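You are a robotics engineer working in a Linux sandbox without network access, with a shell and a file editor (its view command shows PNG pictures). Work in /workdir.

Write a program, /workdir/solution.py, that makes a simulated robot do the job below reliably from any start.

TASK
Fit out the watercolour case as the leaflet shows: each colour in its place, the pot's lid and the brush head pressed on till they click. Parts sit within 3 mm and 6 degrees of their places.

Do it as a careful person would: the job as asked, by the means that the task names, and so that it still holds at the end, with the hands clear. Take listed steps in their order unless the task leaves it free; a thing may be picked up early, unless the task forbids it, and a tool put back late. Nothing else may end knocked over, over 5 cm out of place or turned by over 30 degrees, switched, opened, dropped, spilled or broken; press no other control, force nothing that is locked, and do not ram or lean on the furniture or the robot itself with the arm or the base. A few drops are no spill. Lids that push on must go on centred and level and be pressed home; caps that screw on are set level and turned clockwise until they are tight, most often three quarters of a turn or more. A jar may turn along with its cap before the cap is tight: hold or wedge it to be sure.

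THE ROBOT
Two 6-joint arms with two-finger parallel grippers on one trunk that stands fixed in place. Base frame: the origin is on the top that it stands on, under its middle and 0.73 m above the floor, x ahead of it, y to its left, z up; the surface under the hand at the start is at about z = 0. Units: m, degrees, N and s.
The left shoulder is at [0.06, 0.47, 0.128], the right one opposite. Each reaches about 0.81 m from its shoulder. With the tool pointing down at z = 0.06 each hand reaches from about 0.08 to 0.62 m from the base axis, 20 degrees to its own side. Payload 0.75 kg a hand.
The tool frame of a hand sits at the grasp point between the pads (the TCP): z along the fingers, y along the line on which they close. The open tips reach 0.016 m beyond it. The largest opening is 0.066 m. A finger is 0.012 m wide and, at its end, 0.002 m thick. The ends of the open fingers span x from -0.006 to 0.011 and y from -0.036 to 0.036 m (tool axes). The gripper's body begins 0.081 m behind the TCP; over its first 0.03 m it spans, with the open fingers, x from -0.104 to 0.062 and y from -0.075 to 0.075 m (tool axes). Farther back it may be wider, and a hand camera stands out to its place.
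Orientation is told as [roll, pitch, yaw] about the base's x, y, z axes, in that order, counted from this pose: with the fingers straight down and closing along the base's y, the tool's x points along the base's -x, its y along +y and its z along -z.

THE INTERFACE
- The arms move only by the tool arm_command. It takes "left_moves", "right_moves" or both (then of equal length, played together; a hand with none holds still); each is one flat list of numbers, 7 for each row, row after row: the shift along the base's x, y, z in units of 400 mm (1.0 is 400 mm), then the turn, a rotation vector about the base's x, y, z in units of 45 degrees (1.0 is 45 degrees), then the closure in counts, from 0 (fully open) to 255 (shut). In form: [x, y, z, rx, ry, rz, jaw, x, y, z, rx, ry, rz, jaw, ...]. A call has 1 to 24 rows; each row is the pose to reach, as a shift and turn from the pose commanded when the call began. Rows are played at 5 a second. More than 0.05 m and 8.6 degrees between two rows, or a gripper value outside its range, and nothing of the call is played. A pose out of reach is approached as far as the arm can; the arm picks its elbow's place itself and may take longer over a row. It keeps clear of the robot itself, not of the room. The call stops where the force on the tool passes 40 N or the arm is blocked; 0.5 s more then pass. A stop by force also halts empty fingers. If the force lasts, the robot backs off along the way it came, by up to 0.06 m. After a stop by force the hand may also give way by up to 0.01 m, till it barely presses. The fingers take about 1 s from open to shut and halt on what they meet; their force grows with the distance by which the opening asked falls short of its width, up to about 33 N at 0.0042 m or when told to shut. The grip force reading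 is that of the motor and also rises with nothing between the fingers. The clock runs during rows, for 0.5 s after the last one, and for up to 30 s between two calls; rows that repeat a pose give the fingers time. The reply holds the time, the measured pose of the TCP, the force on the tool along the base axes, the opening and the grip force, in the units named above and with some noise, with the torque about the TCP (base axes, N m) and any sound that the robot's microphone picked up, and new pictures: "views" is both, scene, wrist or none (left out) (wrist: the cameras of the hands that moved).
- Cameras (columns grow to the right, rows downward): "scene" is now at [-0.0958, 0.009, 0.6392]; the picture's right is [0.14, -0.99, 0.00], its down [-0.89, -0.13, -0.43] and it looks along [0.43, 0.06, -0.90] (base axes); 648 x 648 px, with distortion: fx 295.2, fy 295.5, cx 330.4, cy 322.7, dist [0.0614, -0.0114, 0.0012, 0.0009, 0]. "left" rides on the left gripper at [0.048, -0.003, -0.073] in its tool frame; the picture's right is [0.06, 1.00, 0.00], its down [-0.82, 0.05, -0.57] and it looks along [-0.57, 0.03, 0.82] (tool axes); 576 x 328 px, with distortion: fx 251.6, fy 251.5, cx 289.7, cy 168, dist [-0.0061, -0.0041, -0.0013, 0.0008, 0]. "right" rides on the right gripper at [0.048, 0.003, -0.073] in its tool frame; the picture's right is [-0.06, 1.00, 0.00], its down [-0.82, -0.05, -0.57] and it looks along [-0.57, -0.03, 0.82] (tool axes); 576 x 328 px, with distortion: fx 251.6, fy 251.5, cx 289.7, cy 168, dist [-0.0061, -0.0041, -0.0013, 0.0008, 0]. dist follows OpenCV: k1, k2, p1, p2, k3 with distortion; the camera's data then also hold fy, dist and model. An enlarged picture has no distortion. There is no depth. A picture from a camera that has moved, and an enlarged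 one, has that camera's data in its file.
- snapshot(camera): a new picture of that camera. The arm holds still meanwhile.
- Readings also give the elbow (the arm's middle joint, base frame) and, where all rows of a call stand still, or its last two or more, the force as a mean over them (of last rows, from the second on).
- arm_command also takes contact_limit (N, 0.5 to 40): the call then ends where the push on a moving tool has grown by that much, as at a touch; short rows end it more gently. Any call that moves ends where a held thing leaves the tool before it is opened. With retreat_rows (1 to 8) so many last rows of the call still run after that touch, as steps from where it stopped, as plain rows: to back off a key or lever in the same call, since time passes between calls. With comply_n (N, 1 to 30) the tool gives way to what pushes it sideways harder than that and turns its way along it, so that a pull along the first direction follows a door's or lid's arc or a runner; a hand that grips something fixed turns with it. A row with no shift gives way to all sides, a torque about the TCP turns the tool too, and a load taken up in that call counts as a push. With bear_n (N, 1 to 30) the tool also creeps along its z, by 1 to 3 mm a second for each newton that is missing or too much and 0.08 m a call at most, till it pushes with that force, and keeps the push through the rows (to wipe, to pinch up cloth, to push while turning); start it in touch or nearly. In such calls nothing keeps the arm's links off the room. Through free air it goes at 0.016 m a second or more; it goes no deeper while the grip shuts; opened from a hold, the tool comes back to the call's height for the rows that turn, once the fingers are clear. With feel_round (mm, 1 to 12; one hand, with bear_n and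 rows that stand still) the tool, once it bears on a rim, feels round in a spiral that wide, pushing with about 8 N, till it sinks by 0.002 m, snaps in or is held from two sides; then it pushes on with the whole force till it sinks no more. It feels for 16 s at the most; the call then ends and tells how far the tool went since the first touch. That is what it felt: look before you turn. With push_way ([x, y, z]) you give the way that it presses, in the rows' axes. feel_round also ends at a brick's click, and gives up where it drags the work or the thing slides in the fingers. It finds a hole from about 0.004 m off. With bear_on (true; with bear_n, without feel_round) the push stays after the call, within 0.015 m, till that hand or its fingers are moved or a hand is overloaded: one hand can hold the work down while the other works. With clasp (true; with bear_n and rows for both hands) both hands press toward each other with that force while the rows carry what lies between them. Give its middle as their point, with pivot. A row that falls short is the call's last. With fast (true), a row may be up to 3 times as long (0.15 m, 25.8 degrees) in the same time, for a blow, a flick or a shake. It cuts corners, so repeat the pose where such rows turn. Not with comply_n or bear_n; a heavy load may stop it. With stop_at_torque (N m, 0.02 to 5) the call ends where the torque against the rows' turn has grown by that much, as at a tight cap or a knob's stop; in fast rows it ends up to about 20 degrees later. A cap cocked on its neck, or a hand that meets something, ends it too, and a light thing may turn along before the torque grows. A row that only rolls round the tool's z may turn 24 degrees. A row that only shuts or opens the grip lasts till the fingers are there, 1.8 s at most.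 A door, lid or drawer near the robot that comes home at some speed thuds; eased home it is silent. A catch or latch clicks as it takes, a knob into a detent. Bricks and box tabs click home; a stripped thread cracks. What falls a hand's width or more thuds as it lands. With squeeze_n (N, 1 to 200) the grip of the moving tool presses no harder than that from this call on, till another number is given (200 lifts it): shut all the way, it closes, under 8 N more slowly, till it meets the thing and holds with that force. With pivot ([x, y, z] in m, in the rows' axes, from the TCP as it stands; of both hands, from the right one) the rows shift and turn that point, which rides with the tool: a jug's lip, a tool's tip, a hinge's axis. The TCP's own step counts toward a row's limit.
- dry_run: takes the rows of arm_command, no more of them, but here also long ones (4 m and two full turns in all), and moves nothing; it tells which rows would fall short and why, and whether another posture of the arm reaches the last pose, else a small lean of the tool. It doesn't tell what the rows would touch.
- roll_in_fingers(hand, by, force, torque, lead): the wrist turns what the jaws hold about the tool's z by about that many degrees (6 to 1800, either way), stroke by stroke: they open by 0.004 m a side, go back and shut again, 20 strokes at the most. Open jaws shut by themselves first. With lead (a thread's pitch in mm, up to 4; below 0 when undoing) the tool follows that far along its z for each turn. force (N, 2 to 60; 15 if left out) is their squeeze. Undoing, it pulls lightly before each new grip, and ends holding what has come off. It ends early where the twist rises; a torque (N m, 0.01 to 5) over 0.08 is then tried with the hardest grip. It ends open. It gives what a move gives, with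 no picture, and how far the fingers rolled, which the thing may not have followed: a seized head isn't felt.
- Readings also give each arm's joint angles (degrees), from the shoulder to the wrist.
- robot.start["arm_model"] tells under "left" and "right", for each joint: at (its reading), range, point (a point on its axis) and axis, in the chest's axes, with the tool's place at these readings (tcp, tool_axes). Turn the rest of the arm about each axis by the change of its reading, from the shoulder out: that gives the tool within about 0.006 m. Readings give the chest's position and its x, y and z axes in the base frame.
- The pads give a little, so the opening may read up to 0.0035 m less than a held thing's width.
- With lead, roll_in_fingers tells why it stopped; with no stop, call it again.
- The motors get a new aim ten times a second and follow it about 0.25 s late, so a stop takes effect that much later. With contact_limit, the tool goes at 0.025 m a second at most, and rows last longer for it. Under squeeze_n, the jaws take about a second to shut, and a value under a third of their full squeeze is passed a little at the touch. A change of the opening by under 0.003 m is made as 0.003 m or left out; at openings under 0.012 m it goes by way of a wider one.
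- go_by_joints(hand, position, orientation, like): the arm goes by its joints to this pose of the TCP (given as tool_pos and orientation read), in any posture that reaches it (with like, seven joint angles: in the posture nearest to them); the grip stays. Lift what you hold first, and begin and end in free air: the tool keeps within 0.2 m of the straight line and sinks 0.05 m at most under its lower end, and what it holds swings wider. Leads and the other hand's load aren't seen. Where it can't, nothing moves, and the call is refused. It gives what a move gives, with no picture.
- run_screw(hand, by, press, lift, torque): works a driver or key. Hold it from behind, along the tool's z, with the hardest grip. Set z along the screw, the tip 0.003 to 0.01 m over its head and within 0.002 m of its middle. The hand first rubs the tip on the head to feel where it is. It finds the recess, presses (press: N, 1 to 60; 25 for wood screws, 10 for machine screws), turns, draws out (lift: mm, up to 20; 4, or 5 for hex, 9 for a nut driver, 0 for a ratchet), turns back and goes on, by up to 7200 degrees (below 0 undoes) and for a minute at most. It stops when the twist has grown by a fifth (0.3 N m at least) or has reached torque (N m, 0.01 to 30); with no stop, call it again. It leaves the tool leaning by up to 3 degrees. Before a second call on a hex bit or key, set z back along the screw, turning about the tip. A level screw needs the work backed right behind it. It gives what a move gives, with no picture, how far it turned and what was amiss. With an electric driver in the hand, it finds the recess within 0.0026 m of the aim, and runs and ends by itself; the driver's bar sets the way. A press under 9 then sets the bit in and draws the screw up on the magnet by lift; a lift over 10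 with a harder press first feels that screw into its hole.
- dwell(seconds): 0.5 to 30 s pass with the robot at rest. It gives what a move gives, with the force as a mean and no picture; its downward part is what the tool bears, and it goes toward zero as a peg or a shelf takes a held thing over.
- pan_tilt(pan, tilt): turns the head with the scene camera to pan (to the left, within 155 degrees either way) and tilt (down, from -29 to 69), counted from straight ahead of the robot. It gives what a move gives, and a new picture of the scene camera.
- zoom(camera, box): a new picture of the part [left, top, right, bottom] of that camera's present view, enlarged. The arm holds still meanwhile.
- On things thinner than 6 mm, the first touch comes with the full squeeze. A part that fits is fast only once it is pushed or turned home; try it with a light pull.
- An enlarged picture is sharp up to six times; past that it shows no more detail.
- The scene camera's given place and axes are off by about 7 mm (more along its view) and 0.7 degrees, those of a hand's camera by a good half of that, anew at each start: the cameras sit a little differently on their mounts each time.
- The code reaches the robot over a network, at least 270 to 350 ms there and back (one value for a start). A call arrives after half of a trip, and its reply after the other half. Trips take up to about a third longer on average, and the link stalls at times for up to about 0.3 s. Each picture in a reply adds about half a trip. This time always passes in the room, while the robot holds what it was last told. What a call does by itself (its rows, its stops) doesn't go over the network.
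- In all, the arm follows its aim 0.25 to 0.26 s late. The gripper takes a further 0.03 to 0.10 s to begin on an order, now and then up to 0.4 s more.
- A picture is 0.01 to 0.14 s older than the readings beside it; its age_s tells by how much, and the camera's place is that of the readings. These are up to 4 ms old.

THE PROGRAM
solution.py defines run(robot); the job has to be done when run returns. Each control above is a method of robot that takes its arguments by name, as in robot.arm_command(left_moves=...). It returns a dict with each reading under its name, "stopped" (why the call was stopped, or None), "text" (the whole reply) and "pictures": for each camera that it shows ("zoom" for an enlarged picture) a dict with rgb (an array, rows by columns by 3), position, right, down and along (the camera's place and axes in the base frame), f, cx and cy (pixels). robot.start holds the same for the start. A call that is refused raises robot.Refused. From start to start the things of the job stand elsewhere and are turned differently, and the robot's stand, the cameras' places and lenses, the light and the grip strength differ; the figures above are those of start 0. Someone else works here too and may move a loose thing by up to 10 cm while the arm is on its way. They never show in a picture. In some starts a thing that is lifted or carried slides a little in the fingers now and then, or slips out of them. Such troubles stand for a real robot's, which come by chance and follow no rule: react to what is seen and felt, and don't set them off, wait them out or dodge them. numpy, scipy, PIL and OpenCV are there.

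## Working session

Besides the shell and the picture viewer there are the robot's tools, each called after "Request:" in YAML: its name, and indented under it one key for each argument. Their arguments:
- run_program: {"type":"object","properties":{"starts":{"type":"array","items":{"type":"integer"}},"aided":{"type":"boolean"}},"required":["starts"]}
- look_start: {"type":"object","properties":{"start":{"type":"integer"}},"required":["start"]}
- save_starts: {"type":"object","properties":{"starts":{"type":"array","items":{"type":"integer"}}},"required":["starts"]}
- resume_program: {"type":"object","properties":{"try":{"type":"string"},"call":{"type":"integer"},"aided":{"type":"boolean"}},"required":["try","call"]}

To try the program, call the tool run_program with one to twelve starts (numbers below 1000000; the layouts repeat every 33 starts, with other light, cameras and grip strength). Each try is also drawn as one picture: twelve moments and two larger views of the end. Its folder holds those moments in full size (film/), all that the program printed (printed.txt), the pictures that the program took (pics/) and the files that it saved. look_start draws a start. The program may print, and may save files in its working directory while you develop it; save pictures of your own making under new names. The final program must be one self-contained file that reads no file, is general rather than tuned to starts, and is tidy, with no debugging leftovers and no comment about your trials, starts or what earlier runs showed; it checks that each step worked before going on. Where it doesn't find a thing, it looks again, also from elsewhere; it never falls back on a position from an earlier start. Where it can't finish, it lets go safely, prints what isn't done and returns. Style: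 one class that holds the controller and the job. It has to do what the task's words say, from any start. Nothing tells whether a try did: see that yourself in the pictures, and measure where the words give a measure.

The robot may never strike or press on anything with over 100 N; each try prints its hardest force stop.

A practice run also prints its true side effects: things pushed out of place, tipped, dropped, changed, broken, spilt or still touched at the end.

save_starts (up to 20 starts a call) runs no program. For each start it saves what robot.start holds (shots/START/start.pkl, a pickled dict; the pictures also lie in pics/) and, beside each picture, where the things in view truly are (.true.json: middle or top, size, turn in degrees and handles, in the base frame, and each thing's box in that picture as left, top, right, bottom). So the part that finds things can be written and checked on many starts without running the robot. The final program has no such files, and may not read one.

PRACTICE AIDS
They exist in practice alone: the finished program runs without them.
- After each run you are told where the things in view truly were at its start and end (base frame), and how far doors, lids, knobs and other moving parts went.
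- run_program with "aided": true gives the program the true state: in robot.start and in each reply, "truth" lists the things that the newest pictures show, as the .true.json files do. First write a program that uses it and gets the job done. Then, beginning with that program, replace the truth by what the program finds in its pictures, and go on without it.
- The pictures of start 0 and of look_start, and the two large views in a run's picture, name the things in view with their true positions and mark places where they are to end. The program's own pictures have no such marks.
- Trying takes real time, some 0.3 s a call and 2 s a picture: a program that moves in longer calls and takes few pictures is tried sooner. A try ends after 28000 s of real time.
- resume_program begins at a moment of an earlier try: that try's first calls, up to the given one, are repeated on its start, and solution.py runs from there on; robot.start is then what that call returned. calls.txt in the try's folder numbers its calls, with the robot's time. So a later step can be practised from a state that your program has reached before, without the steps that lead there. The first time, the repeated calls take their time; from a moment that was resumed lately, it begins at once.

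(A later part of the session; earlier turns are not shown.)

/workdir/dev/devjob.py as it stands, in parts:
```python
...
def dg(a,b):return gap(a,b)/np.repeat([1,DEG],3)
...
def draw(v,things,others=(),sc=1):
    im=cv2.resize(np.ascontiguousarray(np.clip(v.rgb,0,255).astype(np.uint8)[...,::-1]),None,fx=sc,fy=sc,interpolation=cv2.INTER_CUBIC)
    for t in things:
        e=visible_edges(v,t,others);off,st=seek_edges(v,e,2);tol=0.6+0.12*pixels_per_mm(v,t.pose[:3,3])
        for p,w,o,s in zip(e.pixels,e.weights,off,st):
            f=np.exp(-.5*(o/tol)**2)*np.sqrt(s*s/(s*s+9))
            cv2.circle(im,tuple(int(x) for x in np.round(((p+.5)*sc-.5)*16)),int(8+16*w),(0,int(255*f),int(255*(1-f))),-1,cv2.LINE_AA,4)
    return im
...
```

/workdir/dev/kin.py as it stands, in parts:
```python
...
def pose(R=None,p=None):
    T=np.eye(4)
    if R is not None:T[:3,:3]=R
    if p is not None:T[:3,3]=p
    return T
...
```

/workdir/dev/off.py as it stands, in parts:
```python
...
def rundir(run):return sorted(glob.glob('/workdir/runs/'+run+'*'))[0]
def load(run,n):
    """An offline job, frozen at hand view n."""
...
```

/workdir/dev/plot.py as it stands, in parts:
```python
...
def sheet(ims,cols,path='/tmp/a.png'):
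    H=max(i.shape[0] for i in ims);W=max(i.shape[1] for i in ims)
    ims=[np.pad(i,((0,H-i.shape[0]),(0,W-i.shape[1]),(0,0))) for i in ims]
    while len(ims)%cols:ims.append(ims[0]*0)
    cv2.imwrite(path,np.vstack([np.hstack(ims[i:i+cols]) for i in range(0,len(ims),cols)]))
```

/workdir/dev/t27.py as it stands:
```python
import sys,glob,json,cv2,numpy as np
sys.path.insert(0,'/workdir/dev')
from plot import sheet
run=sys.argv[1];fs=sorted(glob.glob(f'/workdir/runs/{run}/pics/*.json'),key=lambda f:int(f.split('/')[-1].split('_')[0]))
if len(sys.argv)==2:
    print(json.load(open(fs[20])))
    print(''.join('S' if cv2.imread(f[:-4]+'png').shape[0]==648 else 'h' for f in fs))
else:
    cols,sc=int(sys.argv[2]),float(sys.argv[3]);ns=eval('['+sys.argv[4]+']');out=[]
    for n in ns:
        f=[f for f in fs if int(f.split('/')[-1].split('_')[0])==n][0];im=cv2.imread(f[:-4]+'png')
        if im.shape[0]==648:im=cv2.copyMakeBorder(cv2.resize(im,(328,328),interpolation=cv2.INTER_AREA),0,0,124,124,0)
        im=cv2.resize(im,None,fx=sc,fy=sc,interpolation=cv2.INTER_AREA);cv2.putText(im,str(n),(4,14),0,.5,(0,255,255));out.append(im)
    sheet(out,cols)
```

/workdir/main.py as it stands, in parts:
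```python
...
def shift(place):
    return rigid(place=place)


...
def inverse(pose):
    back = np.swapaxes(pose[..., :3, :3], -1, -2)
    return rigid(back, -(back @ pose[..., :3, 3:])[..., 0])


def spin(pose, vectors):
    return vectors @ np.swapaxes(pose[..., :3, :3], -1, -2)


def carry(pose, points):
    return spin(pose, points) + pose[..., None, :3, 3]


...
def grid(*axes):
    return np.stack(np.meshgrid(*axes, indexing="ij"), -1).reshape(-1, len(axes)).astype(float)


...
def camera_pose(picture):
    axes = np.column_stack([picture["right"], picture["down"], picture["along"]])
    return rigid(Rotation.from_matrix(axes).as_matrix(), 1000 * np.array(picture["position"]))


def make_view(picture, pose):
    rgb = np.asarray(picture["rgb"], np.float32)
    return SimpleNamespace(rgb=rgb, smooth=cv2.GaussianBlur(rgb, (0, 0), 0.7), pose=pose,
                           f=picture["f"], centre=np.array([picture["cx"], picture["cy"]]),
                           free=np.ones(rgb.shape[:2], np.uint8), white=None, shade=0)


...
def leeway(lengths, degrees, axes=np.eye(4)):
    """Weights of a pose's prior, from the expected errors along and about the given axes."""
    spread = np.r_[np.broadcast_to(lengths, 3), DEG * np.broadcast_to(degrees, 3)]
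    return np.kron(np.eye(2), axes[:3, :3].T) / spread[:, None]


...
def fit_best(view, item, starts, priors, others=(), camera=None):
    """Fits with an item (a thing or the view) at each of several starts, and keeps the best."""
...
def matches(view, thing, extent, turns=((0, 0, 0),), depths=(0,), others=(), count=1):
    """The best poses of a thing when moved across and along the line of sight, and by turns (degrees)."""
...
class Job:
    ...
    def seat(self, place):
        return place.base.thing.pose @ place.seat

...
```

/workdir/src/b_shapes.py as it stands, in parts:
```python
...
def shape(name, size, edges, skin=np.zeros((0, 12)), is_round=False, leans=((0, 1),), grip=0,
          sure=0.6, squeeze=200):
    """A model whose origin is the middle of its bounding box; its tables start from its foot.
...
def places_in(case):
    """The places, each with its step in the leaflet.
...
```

View /tmp/a.png

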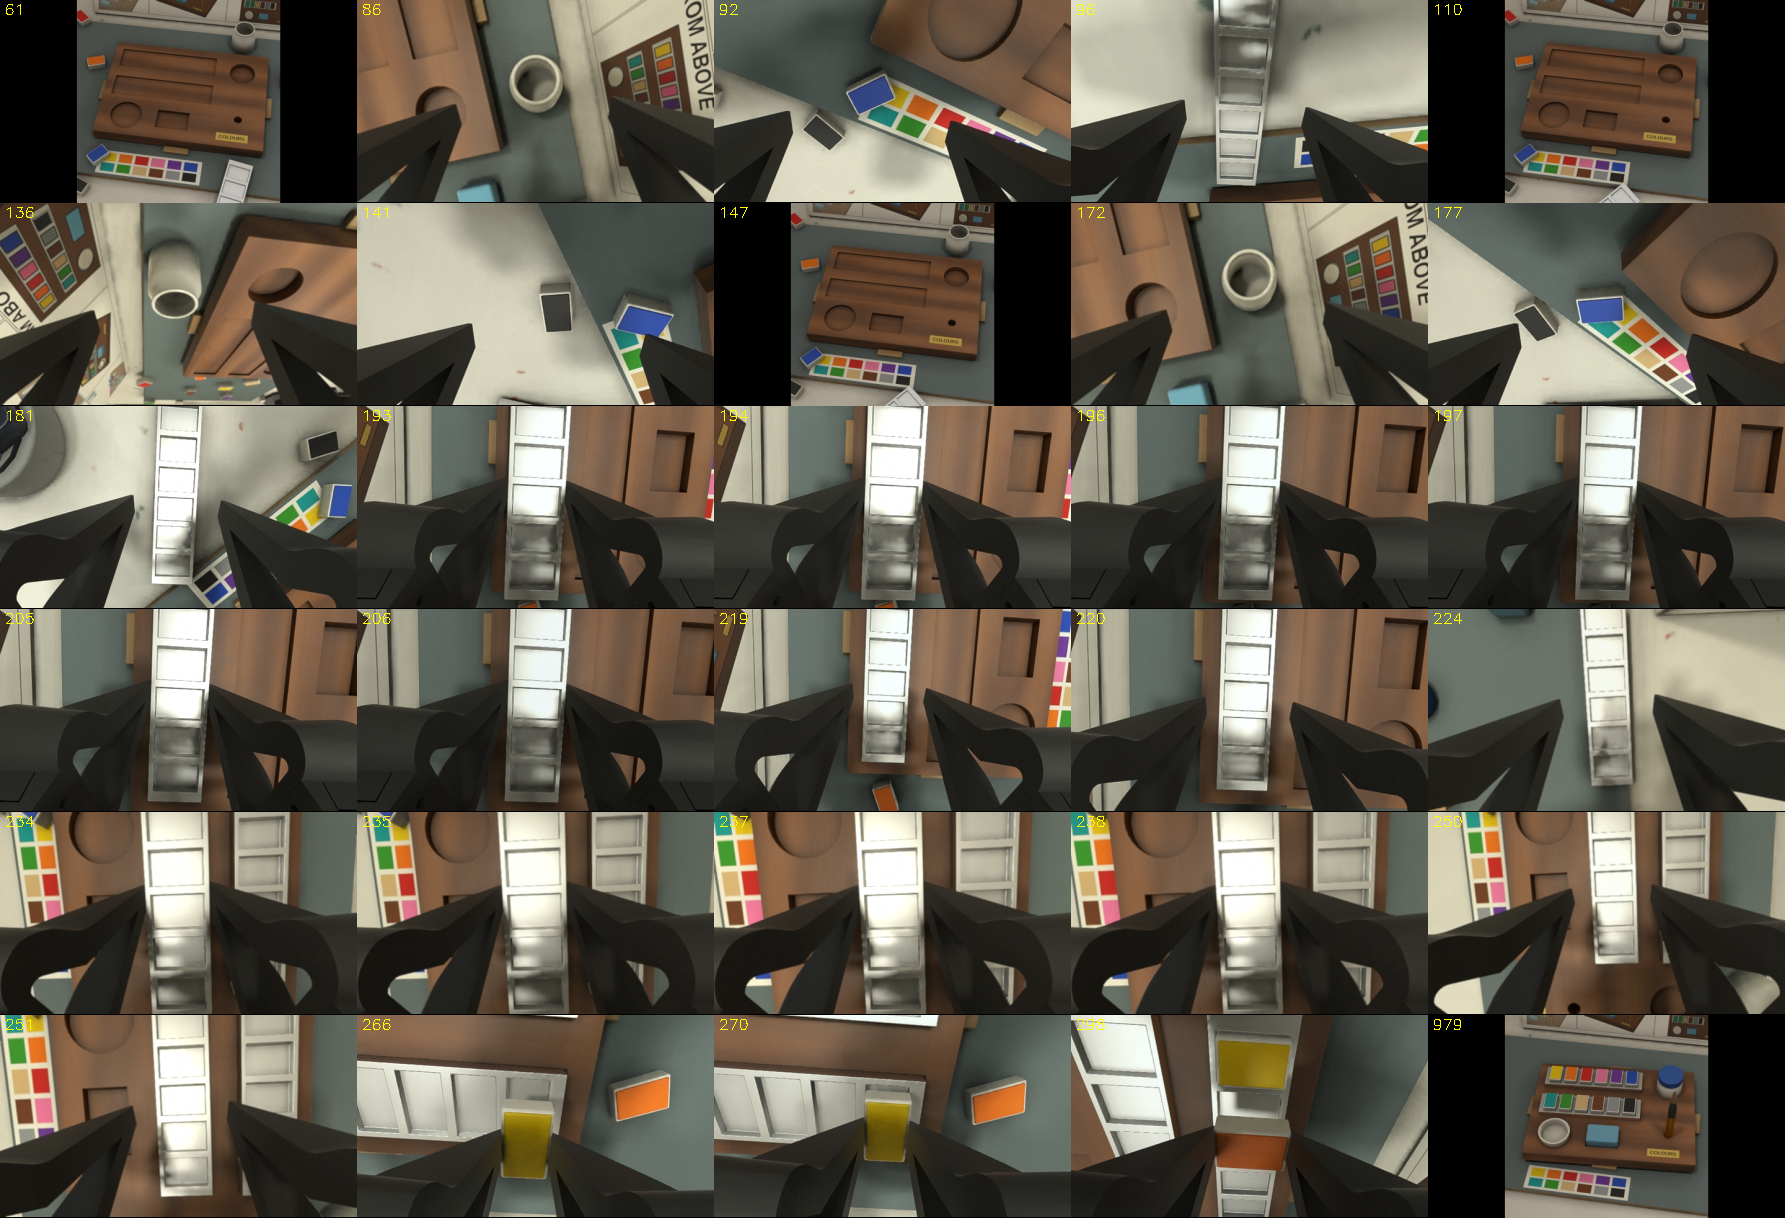

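```bash
cd /workdir/dev; python3 t27.py 044_start21 6 0.52 "655,725,732,736,747,751,764,769,772,784,787,802,809,817,821,831,836,849,853,858,862,867,871,880,884,903,907,916,919,929,934,939,945,955,960,976"; awk '$1>=690 && $1<=930' ../runs/044_start21/calls.txt | awk '{printf "%s:%s%s ", $1,$2,substr($4,1,1)}' | cut -c1-2500
```

```text
690:1338.1a 691:1340.2a 692:1344.8a 693:1345.1z 694:1345.7z 695:1348.3a 696:1349.7a 697:1350.0z 698:1350.5z 699:1353.2a 700:1354.6a 701:1356.0a 702:1358.3a 703:1363.1a 704:1364.5a 705:1370.5a 706:1372.3a 707:1374.1a 708:1375.8a 709:1377.2a 710:1377.5z 711:1379.2z 712:1385.5a 713:1387.0a 714:1391.6a 715:1391.9z 716:1393.7a 717:1395.5a 718:1395.8z 719:1397.9a 720:1399.3a 721:1400.7a 722:1402.1a 723:1403.9a 724:1405.3a 725:1406.8a 726:1409.4a 727:1411.4a 728:1413.4a 729:1413.7z 730:1414.3z 731:1417.3a 732:1417.6z 733:1418.2z 734:1421.0a 735:1422.4a 736:1423.8a 737:1425.2a 738:1426.6a 739:1428.1a 740:1430.3a 741:1435.2a 742:1440.0a 743:1441.4a 744:1442.8a 745:1444.7a 746:1446.3a 747:1446.6z 748:1448.2z 749:1450.3a 750:1452.2a 751:1452.5z 752:1454.2a 753:1456.1a 754:1456.4z 755:1458.4a 756:1460.4a 757:1461.8a 758:1465.1a 759:1467.1a 760:1469.0a 761:1469.3z 762:1469.9z 763:1472.7a 764:1474.1a 765:1474.4z 766:1475.0z 767:1477.7a 768:1479.1a 769:1481.3a 770:1482.7a 771:1484.7a 772:1486.1a 773:1487.5a 774:1489.3a 775:1491.0a 776:1491.3z 777:1492.9z 778:1498.2a 779:1499.8a 780:1504.9a 781:1505.2z 782:1507.2a 783:1508.6a 784:1510.0a 785:1512.6a 786:1514.1a 787:1515.5a 788:1516.9a 789:1518.5a 790:1520.5a 791:1523.4a 792:1523.7z 793:1524.2z 794:1526.1a 795:1527.5a 796:1527.8z 797:1528.4z 798:1530.1a 799:1531.5a 800:1533.7a 801:1538.5a 802:1538.9z 803:1540.7a 804:1542.5a 805:1544.5a 806:1544.8z 807:1546.5a 808:1547.9a 809:1550.1a 810:1551.8a 811:1552.0z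 812:1552.6z 813:1554.8a 814:1559.0a 815:1559.3z 816:1561.3a 817:1562.8a 818:1564.8a 819:1566.2a 820:1568.1a 821:1570.1a 822:1574.9a 823:1575.2z 824:1575.8z 825:1577.8a 826:1579.2a 827:1579.5z 828:1580.0z 829:1581.9a 830:1583.3a 831:1584.7a 832:1586.1a 833:1587.5a 834:1589.0a 835:1591.0a 836:1595.8a 837:1597.4a 838:1599.2a 839:1600.7a 840:1602.1a 841:1603.5a 842:1604.9a 843:1606.3a 844:1608.1a 845:1609.8a 846:1610.0z 847:1610.8z 848:1613.2a 849:1617.1a 850:1617.4z 851:1619.4a 852:1620.8a 853:1623.8a 854:1625.2a 855:1626.8a 856:1628.9a 857:1633.0a 858:1633.3z 859:1633.8z 860:1635.7a 861:1636.0z 862:1636.5z 863:1638.2a 864:1639.7a 865:1641.1a 866:1642.5a 867:1643.9a 868:1645.3a 869:1647.6a 870:1652.4a 871:1657.2a 872:1657.5z 873:1659.3a 874:1661.2a 875:1663.0a 876:1664.8a 877:1665.1z 878:1666.8a 879:1668.2a 880:1671.2a 881:1672.8a 882:1673.1z 883:1673.7z 884:1675.8a 885:1681.5a 886:1682.9a 887:1683.2z 888:1685.2a 889:1686.7a 890:1690.1a 891:1691.5a 892:1693.1a 893:1695.1a 894:1700.8a 895:1701.9a 896:1702.2z 897:1702.7z 898:
```

View /tmp/a.png

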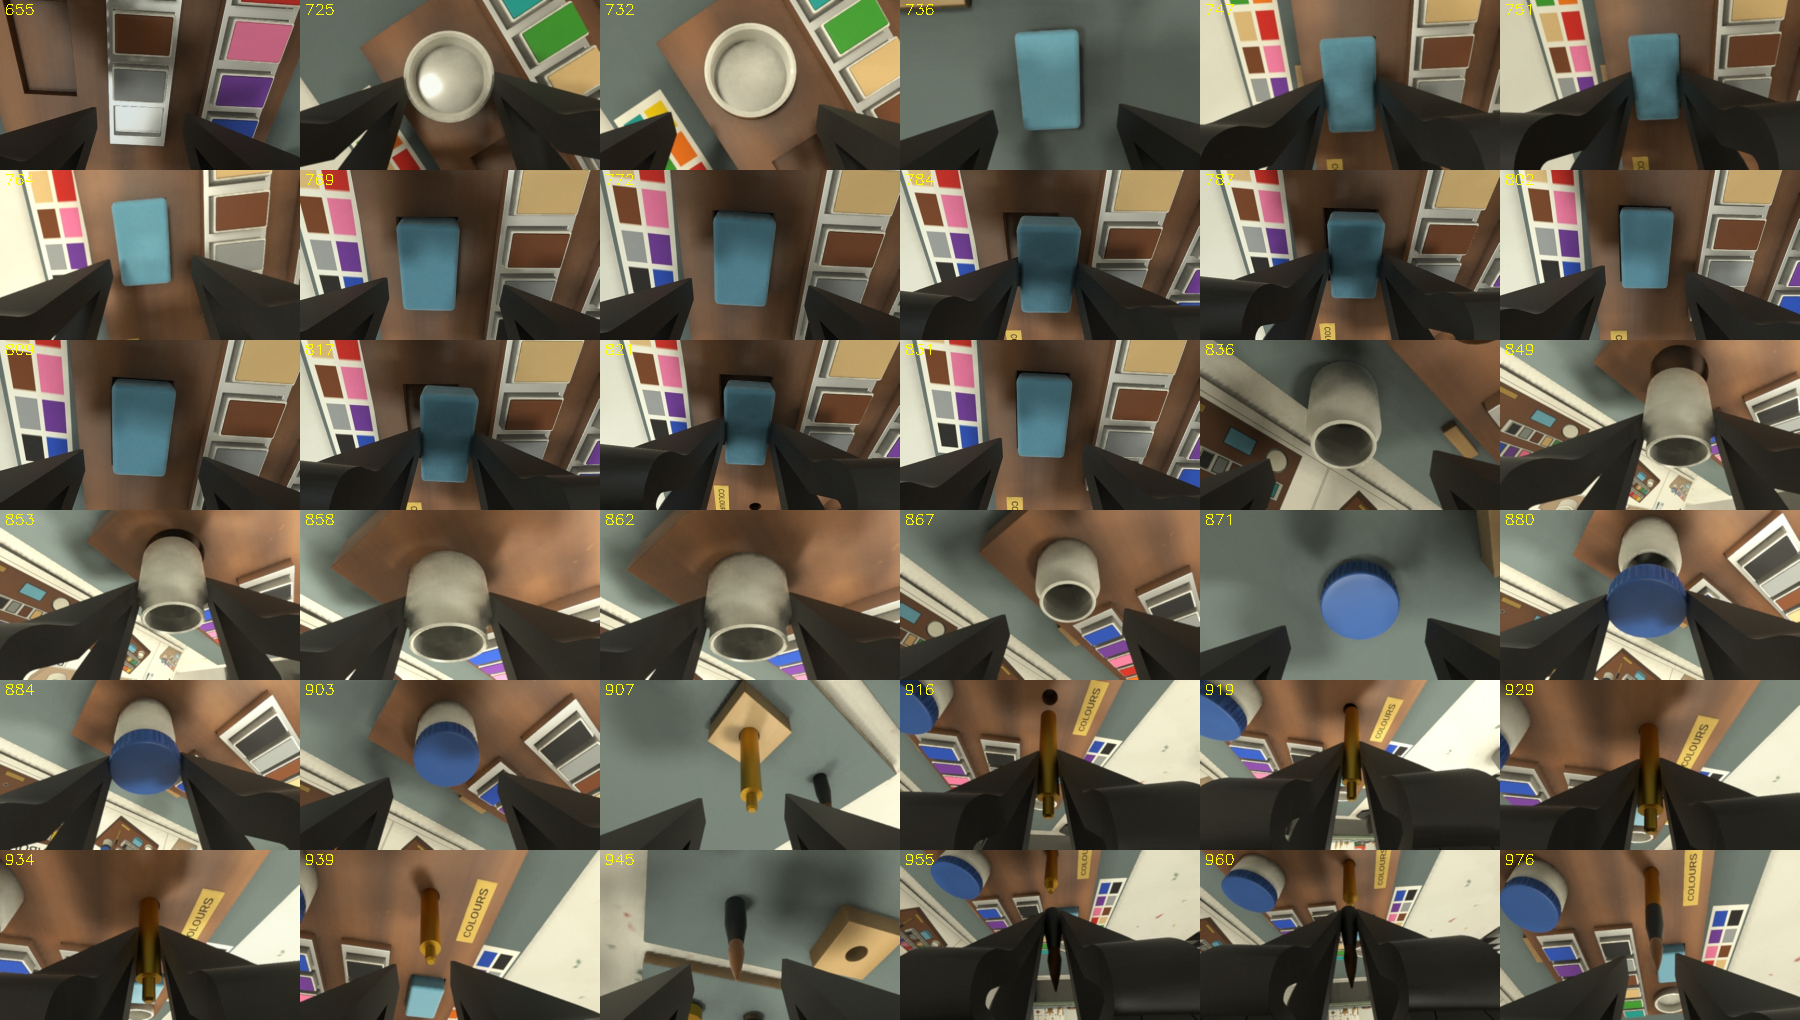

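```bash
cd /workdir/dev; cat > t28.py <<'E'
from off import *
run=sys.argv[1];cy=float(sys.argv[2]);ns=eval('['+sys.argv[3]+']')
case=SimpleNamespace(shape=CASE,pose=shift((356,cy,26)));P=places_in(case)
rows=[CASE.edges[:196]]
E=[CASE.edges]
for p in P[:14]:
    T=p.seat if p.shape is CARRIER else p.base.seat@p.seat
    e=p.shape.edges.copy();e=e[e[:,2]>3];e[:,:3]=carry(T,e[:,:3])
    for i in(3,6,9):e[:,i:i+3]=spin(T,e[:,i:i+3])
    E.append(e if p.shape is PAN else e[:72])
C=SimpleNamespace(**{**vars(CASE),'edges':np.vstack(E)});out=[]
for n in ns:
    f=f'{rundir(run)}/pics/{n:03d}_zoom.json';j=json.load(open(f));j['rgb']=cv2.imread(f[:-4]+'png')[...,::-1]
    v=make_view(j,camera_pose(j));v.free[v.smooth.max(2)<45]=0
    t=SimpleNamespace(shape=C,pose=case.pose)
    st=matches(v,t,35,grid((-3,0,3),(-3,0,3),range(-8,9,2)),np.arange(-21,22,7),count=3)
    fit_best(v,t,st,[(t,leeway(15,5))])
    mid=carry(inverse(t.pose),v.pose[None,:3,3])[0]*[1,1,0]
    print(n,'%.2f'%t.match,dg(t.pose,case.pose).round(1),flush=True);im=draw(v,[t]);cv2.putText(im,str(n),(4,14),0,.5,(0,255,255));out.append(cv2.resize(im,None,fx=.6,fy=.6))
sheet(out,5)
E
python3 t28.py 044_start21 83 "707,714,731,747,751,764,772,784,787,802,809,817,821,831,849,853,867,880,884,903,916,919,939,955,960,976"
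```

```text
707 0.44 [-9.7  6.9 -1.9  3.6  0.4 -2.6]
714 0.42 [-9.3  5.7 -1.2  3.   0.8 -2.6]
731 0.41 [-9.3  7.1 -1.2  3.3  0.5 -2.5]
747 0.33 [ -6.  -19.5  -0.4   2.2  -1.   -3.6]
751 0.28 [ -5.9 -20.7   0.3   1.6  -0.4  -3.7]
764 0.26 [-14.6   3.    9.9  -1.7   0.6  -0.7]
772 0.30 [-8.9  6.6 -0.1  1.  -2.6  1.8]
784 0.29 [-10.7   7.5  -0.5   1.2  -3.5   2.3]
787 0.26 [-11.8   4.2  -1.3  -2.2  -0.6   1. ]
802 0.40 [ -6.3 -22.6  -3.2  -0.5  -3.9   1.1]
809 0.35 [-6.9  5.  -2.7  0.2 -4.3  1.4]
817 0.28 [-10.8   6.8  -0.3   0.5  -3.4   1.9]
821 0.26 [-15.9   8.5   4.2   0.4  -2.9   3.7]
831 0.39 [-7.7  5.1 -1.3 -0.1 -3.3  1.2]
849 0.23 [ -4.3 -15.4   7.5   1.1   1.4  -1.2]
853 0.18 [ -9.6 -22.1  -8.3  -2.4   0.9   2.5]
867 0.37 [-1.2 11.4  6.6  3.   0.8 -0. ]
880 0.25 [ -1.    3.3 -25.2  -4.3   2.7   1.1]
884 0.23 [ -5.6 -21.2   8.5  -2.3  -0.4   0.3]
903 0.36 [ -6.1 -18.6   7.3   2.5   1.1   0. ]
916 0.38 [ 1.7  0.9  4.5  0.3 -0.4 -2.8]
919 0.28 [ 1.8 -0.6  2.5 -2.1 -1.2 -2. ]
939 0.22 [  1.2 -17.8   4.8  -0.7  -0.6  -1.4]
955 0.31 [  0.4 -12.5   0.7  -0.9   1.1  -4.1]
960 0.44 [-1.8  1.9  7.   1.8  2.2 -0.6]
976 0.35 [ -1.3 -21.4   6.5   2.4   1.4  -0.5]
```

```bash
cd /workdir/dev; cat > pmap.py <<'E'
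import sys,glob
def pmap(run):
    fs=sorted(int(f.split('/')[-1].split('_')[0]) for f in glob.glob(f'/workdir/runs/{run}/pics/*_zoom.json'))
    C=[l.split() for l in open(f'/workdir/runs/{run}/calls.txt')];z=[(int(c[0]),c[1]) for c in C if c[3]=='zoom'];assert len(z)==len(fs)
    return dict(zip(fs,z)),C
if __name__=='__main__':
    m,C=pmap(sys.argv[1]);a,b=int(sys.argv[2]),int(sys.argv[3]);inv={v[0]:k for k,v in m.items()};t=0
    for c in C:
        if m[a][0]<=int(c[0])<=m[b][0]:print(c[0],'%.1f'%(float(c[1])-t),c[3][:3],inv.get(int(c[0]),''),end=' | ')
        t=float(c[1])
E
python3 pmap.py 044_start21 736 772; python3 t27.py 044_start21 3 1 "746,750,751,764,765,769"
```

```text
683 0.3 zoo 736 | 684 2.0 arm  | 685 2.0 arm  | 686 1.6 arm  | 687 1.4 arm  | 688 1.4 arm  | 689 1.4 arm  | 690 2.4 arm  | 691 2.1 arm  | 692 4.6 arm  | 693 0.3 zoo 746 | 694 0.6 zoo 747 | 695 2.6 arm  | 696 1.4 arm  | 697 0.3 zoo 750 | 698 0.5 zoo 751 | 699 2.7 arm  | 700 1.4 arm  | 701 1.4 arm  | 702 2.3 arm  | 703 4.8 arm  | 704 1.4 arm  | 705 6.0 arm  | 706 1.8 arm  | 707 1.8 arm  | 708 1.7 arm  | 709 1.4 arm  | 710 0.3 zoo 764 | 711 1.7 zoo 765 | 712 6.3 arm  | 713 1.5 arm  | 714 4.6 arm  | 715 0.3 zoo 769 | 716 1.8 arm  | 717 1.8 arm  | 718 0.3 zoo 772 | 
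```

View /tmp/a.png

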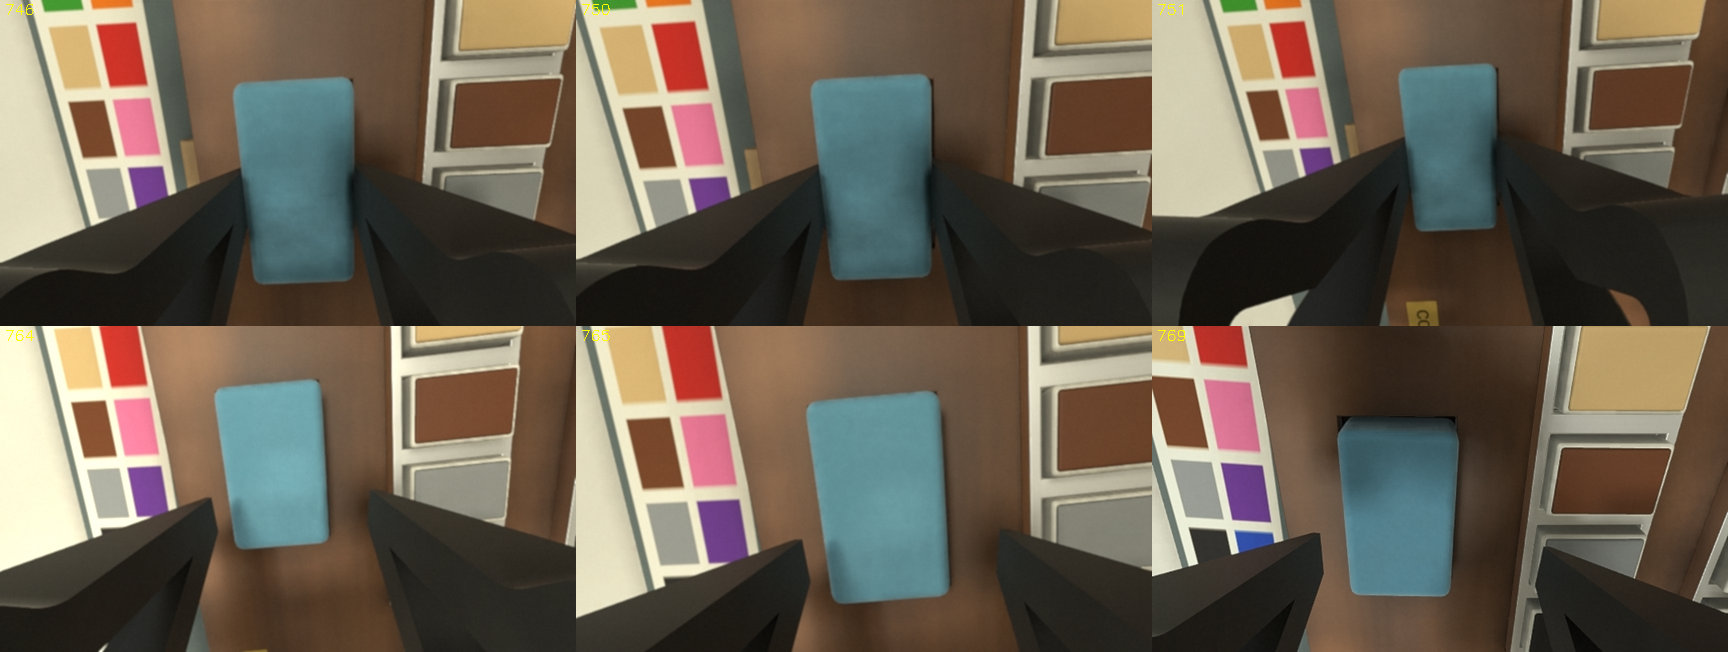

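```bash
cd /workdir; cp solution.py dev/sol_carriers.py; cat > solution.py <<'E'
def run(robot):
    s=robot.start
    print({k:s[k] for k in s if k.startswith('right') or k in('t','stopped','heard')})
E
```

```text
(no output)
```

Request:
resume_program:
  try: "044_start21"
  call: 703
  aided: true

```text
start 21: the program ran to its end; ended at 1363 s after 0 calls; force stops 0; side effects: pb case is still touched; pb sponge is still touched; picture: runs/045_start21/film.png
truly, at the start (base frame, m): pan carrier middle [0.503, -0.202, 0.018], turned 91.0 degrees; pan carrier middle [0.163, -0.008, 0.014], turned -10.0 degrees; yellow paint pan middle [0.339, 0.324, 0.019], turned -91.0 degrees; orange paint pan middle [0.414, 0.251, 0.019], turned -160.0 degrees; red paint pan middle [0.518, 0.307, 0.019], turned -40.0 degrees; pink paint pan middle [0.179, 0.463, 0.01], turned 54.0 degrees; purple paint pan middle [0.309, 0.405, 0.019], turned -8.0 degrees; blue paint pan middle [0.23, 0.202, 0.019], turned -131.0 degrees; teal paint pan middle [0.418, 0.503, 0.013], turned -1.0 degrees; green paint pan middle [0.505, 0.478, 0.019], turned -97.0 degrees; beige paint pan middle [0.295, 0.282, 0.019], turned 126.0 degrees; brown paint pan middle [0.411, 0.364, 0.019], turned -6.0 degrees; grey paint pan middle [0.172, 0.326, 0.007], turned -10.0 degrees; black paint pan middle [0.18, 0.224, 0.007], turned -22.0 degrees; mixing dish middle [0.169, -0.211, 0.009], turned -51.0 degrees; blotting block middle [0.42, -0.105, 0.023], turned -90.0 degrees
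truly, at the end (base frame, m): pan carrier middle [0.357, 0.12, 0.039], turned 90.0 degrees; pan carrier middle [0.417, 0.12, 0.039], turned 90.0 degrees; yellow paint pan middle [0.417, 0.185, 0.047], turned -90.0 degrees; orange paint pan middle [0.417, 0.159, 0.047], turned -90.0 degrees; red paint pan middle [0.417, 0.133, 0.047], turned 90.0 degrees; pink paint pan middle [0.417, 0.107, 0.047], turned -91.0 degrees; purple paint pan middle [0.417, 0.081, 0.047], turned -90.0 degrees; teal paint pan middle [0.357, 0.185, 0.047], turned -89.0 degrees; green paint pan middle [0.357, 0.159, 0.047], turned 90.0 degrees; beige paint pan middle [0.357, 0.133, 0.047], turned 90.0 degrees; brown paint pan middle [0.358, 0.107, 0.047], turned -90.0 degrees; grey paint pan middle [0.357, 0.082, 0.047], turned -90.0 degrees; mixing dish middle [0.299, 0.17, 0.04], turned 48.0 degrees; blotting block middle [0.299, 0.093, 0.041], turned -90.0 degrees; brush handle middle [0.33, -0.283, 0.053], turned -90.0 degrees; water pot lid middle [0.32, -0.2, 0.018], turned -180.0 degrees
{'stopped': None, 't': 1363.1, 'right_tool_pos': [0.2951, 0.0921, 0.0546], 'right_orientation': [-1.0, 18.6, -93.5], 'right_contact_force': [3.0, 5.9, 5.0], 'right_moment': [-0.1, -0.04, 0.04], 'right_width': 0.0274, 'right_grip_force': 3.7, 'right_joint angles': [64.8, 45.4, 0.0, 54.7, 8.7, 63.1, 155.3], 'right_elbow': [0.1692, -0.239, 0.2961], "right joints allow a turn about the tool's z of": [20.0, -330.0]}
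```

Request:
resume_program:
  try: "044_start21"
  call: 705
  aided: true

```text
start 21: the program ran to its end; ended at 1371 s after 0 calls; force stops 0; side effects: pb case is still touched; pb sponge is still touched; picture: runs/046_start21/film.png
truly, at the start (base frame, m): pan carrier middle [0.503, -0.202, 0.018], turned 91.0 degrees; pan carrier middle [0.163, -0.008, 0.014], turned -10.0 degrees; yellow paint pan middle [0.339, 0.324, 0.019], turned -91.0 degrees; orange paint pan middle [0.414, 0.251, 0.019], turned -160.0 degrees; red paint pan middle [0.518, 0.307, 0.019], turned -40.0 degrees; pink paint pan middle [0.179, 0.463, 0.01], turned 54.0 degrees; purple paint pan middle [0.309, 0.405, 0.019], turned -8.0 degrees; blue paint pan middle [0.23, 0.202, 0.019], turned -131.0 degrees; teal paint pan middle [0.418, 0.503, 0.013], turned -1.0 degrees; green paint pan middle [0.505, 0.478, 0.019], turned -97.0 degrees; beige paint pan middle [0.295, 0.282, 0.019], turned 126.0 degrees; brown paint pan middle [0.411, 0.364, 0.019], turned -6.0 degrees; grey paint pan middle [0.172, 0.326, 0.007], turned -10.0 degrees; black paint pan middle [0.18, 0.224, 0.007], turned -22.0 degrees; mixing dish middle [0.169, -0.211, 0.009], turned -51.0 degrees; blotting block middle [0.42, -0.105, 0.023], turned -90.0 degrees
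truly, at the end (base frame, m): pan carrier middle [0.357, 0.12, 0.039], turned 90.0 degrees; pan carrier middle [0.417, 0.12, 0.039], turned 90.0 degrees; yellow paint pan middle [0.417, 0.185, 0.047], turned -90.0 degrees; orange paint pan middle [0.417, 0.159, 0.047], turned -90.0 degrees; red paint pan middle [0.417, 0.133, 0.047], turned 90.0 degrees; pink paint pan middle [0.417, 0.107, 0.047], turned -91.0 degrees; purple paint pan middle [0.417, 0.081, 0.047], turned -90.0 degrees; teal paint pan middle [0.357, 0.185, 0.047], turned -89.0 degrees; green paint pan middle [0.357, 0.159, 0.047], turned 90.0 degrees; beige paint pan middle [0.357, 0.133, 0.047], turned 90.0 degrees; brown paint pan middle [0.358, 0.107, 0.047], turned -90.0 degrees; grey paint pan middle [0.357, 0.082, 0.047], turned -90.0 degrees; mixing dish middle [0.299, 0.17, 0.04], turned 48.0 degrees; blotting block middle [0.3, 0.093, 0.041], turned -90.0 degrees; brush handle middle [0.33, -0.283, 0.053], turned -90.0 degrees; water pot lid middle [0.32, -0.2, 0.018], turned -180.0 degrees
{'stopped': None, 't': 1370.5, 'right_tool_pos': [0.2959, 0.092, 0.0547], 'right_orientation': [-0.8, 18.6, -93.5], 'right_contact_force': [-0.8, -4.1, -1.5], 'right_mean force': [-1.64, -4.39, -1.8], 'right_moment': [0.16, -0.03, 0.0], 'right_width': 0.0292, 'right_grip_force': 0.0, 'right_joint angles': [64.7, 45.4, 0.0, 54.7, 8.5, 63.2, 155.3], 'right_elbow': [0.169, -0.2391, 0.296], "right joints allow a turn about the tool's z of": [20.0, -330.0]}
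```

```bash
cd /workdir/dev; python3 - <<'E'
from pmap import *
import cv2
for run in('044_start23','044_start20'):
    m,C=pmap(run);s='';last=None
    for n in m:
        k='S' if cv2.imread(f'/workdir/runs/{run}/pics/{n:03d}_zoom.png').shape[0]==648 else 'h'
        if k!=last:s+=f' [{k} {n} t={m[n][1]}]'
        last=k
    print(run,s)
E
grep -v "zoom\|arm_command$\|dry_run" ../runs/044_start23/calls.txt | head
```

```text
044_start23  [S 4 t=6.8] [h 10 t=12.3] [S 62 t=113.0] [h 87 t=167.8] [S 336 t=657.3] [h 360 t=713.2] [S 484 t=941.9] [h 509 t=999.2] [S 975 t=1927.5] [h 986 t=1963.4] [S 1184 t=2281.9]
044_start20  [S 5 t=10.1] [h 11 t=16.8] [S 64 t=126.8] [h 90 t=181.8] [S 162 t=357.6] [h 186 t=413.4] [S 583 t=1098.8] [h 608 t=1154.7] [S 999 t=1883.6] [h 1018 t=1903.2]
3 6.3 s pan_tilt
```

```bash
cd /workdir/dev; python3 - <<'E'
from pmap import *
m,C=pmap('044_start23');print([n for n in m if 360<=n<=484],[n for n in m if 509<=n<=560],[n for n in m if 900<=n<=1030])
m,C=pmap('044_start20');print([n for n in m if 86<=n<=200])
E
python3 pmap.py 044_start23 440 484 2>/dev/null
```

```text
[360, 363, 369, 372, 375, 378, 381, 385, 392, 400, 401, 403, 404, 414, 415, 418, 425, 426, 428, 429, 441, 442, 446, 455, 456, 458, 459, 469, 470, 475, 484] [509, 514, 517, 521, 524, 527, 531, 536, 547, 548, 551, 552, 559, 560] [901, 909, 910, 914, 915, 929, 930, 933, 936, 946, 947, 950, 951, 954, 957, 959, 960, 964, 975, 976, 977, 978, 979, 980, 981, 982, 983, 986, 998, 999, 1002, 1003, 1014, 1015, 1018, 1029, 1030]
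[86, 90, 95, 100, 106, 110, 115, 118, 123, 126, 130, 133, 139, 147, 151, 162, 163, 164, 165, 166, 167, 168, 169, 170, 171, 173, 174, 175, 176, 177, 178, 179, 180, 181, 182, 183, 186, 192, 195, 199]
```

```bash
cd /workdir/dev; python3 pmap.py 044_start23 469 484; echo; python3 pmap.py 044_start23 933 975; python3 t27.py 044_start23 5 0.6 "469,475,484,509,531,536,547,933,936,946,947,950,951,954,957,959,960,964,975,986"; cp /tmp/a.png /tmp/b.png; python3 t27.py 044_start20 5 0.6 "86,90,95,100,106,110,115,118,123,126,130,133,139,147,151"
```

```text
422 0.3 zoo 469 | 423 1.0 zoo 470 | 424 0.7 dry  | 425 0.3 dry  | 426 6.9 arm  | 427 4.1 arm  | 428 0.3 zoo 475 | 429 2.5 arm  | 430 1.4 arm  | 431 1.9 arm  | 432 1.7 arm  | 433 1.8 arm  | 434 1.5 arm  | 435 2.4 arm  | 436 3.1 arm  | 437 0.4 zoo 484 | 
873 0.3 zoo 933 | 874 2.4 arm  | 875 2.4 arm  | 876 0.3 zoo 936 | 877 2.5 arm  | 878 1.4 arm  | 879 1.5 arm  | 880 2.0 arm  | 881 1.5 arm  | 882 1.9 arm  | 883 2.0 arm  | 884 6.1 arm  | 885 1.1 arm  | 886 0.3 zoo 946 | 887 0.6 zoo 947 | 888 2.6 arm  | 889 1.5 arm  | 890 0.4 zoo 950 | 891 0.6 zoo 951 | 892 2.6 arm  | 893 2.1 arm  | 894 0.3 zoo 954 | 895 1.9 arm  | 896 2.0 arm  | 897 0.3 zoo 957 | 898 2.2 arm  | 899 0.3 zoo 959 | 900 0.6 zoo 960 | 901 2.8 arm  | 902 2.1 arm  | 903 4.2 arm  | 904 0.3 zoo 964 | 905 1.9 arm  | 906 2.0 arm  | 907 1.4 arm  | 908 1.5 arm  | 909 1.9 arm  | 910 1.6 arm  | 911 1.4 arm  | 912 2.4 arm  | 913 3.1 arm  | 914 0.3 zoo 975 | 
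```

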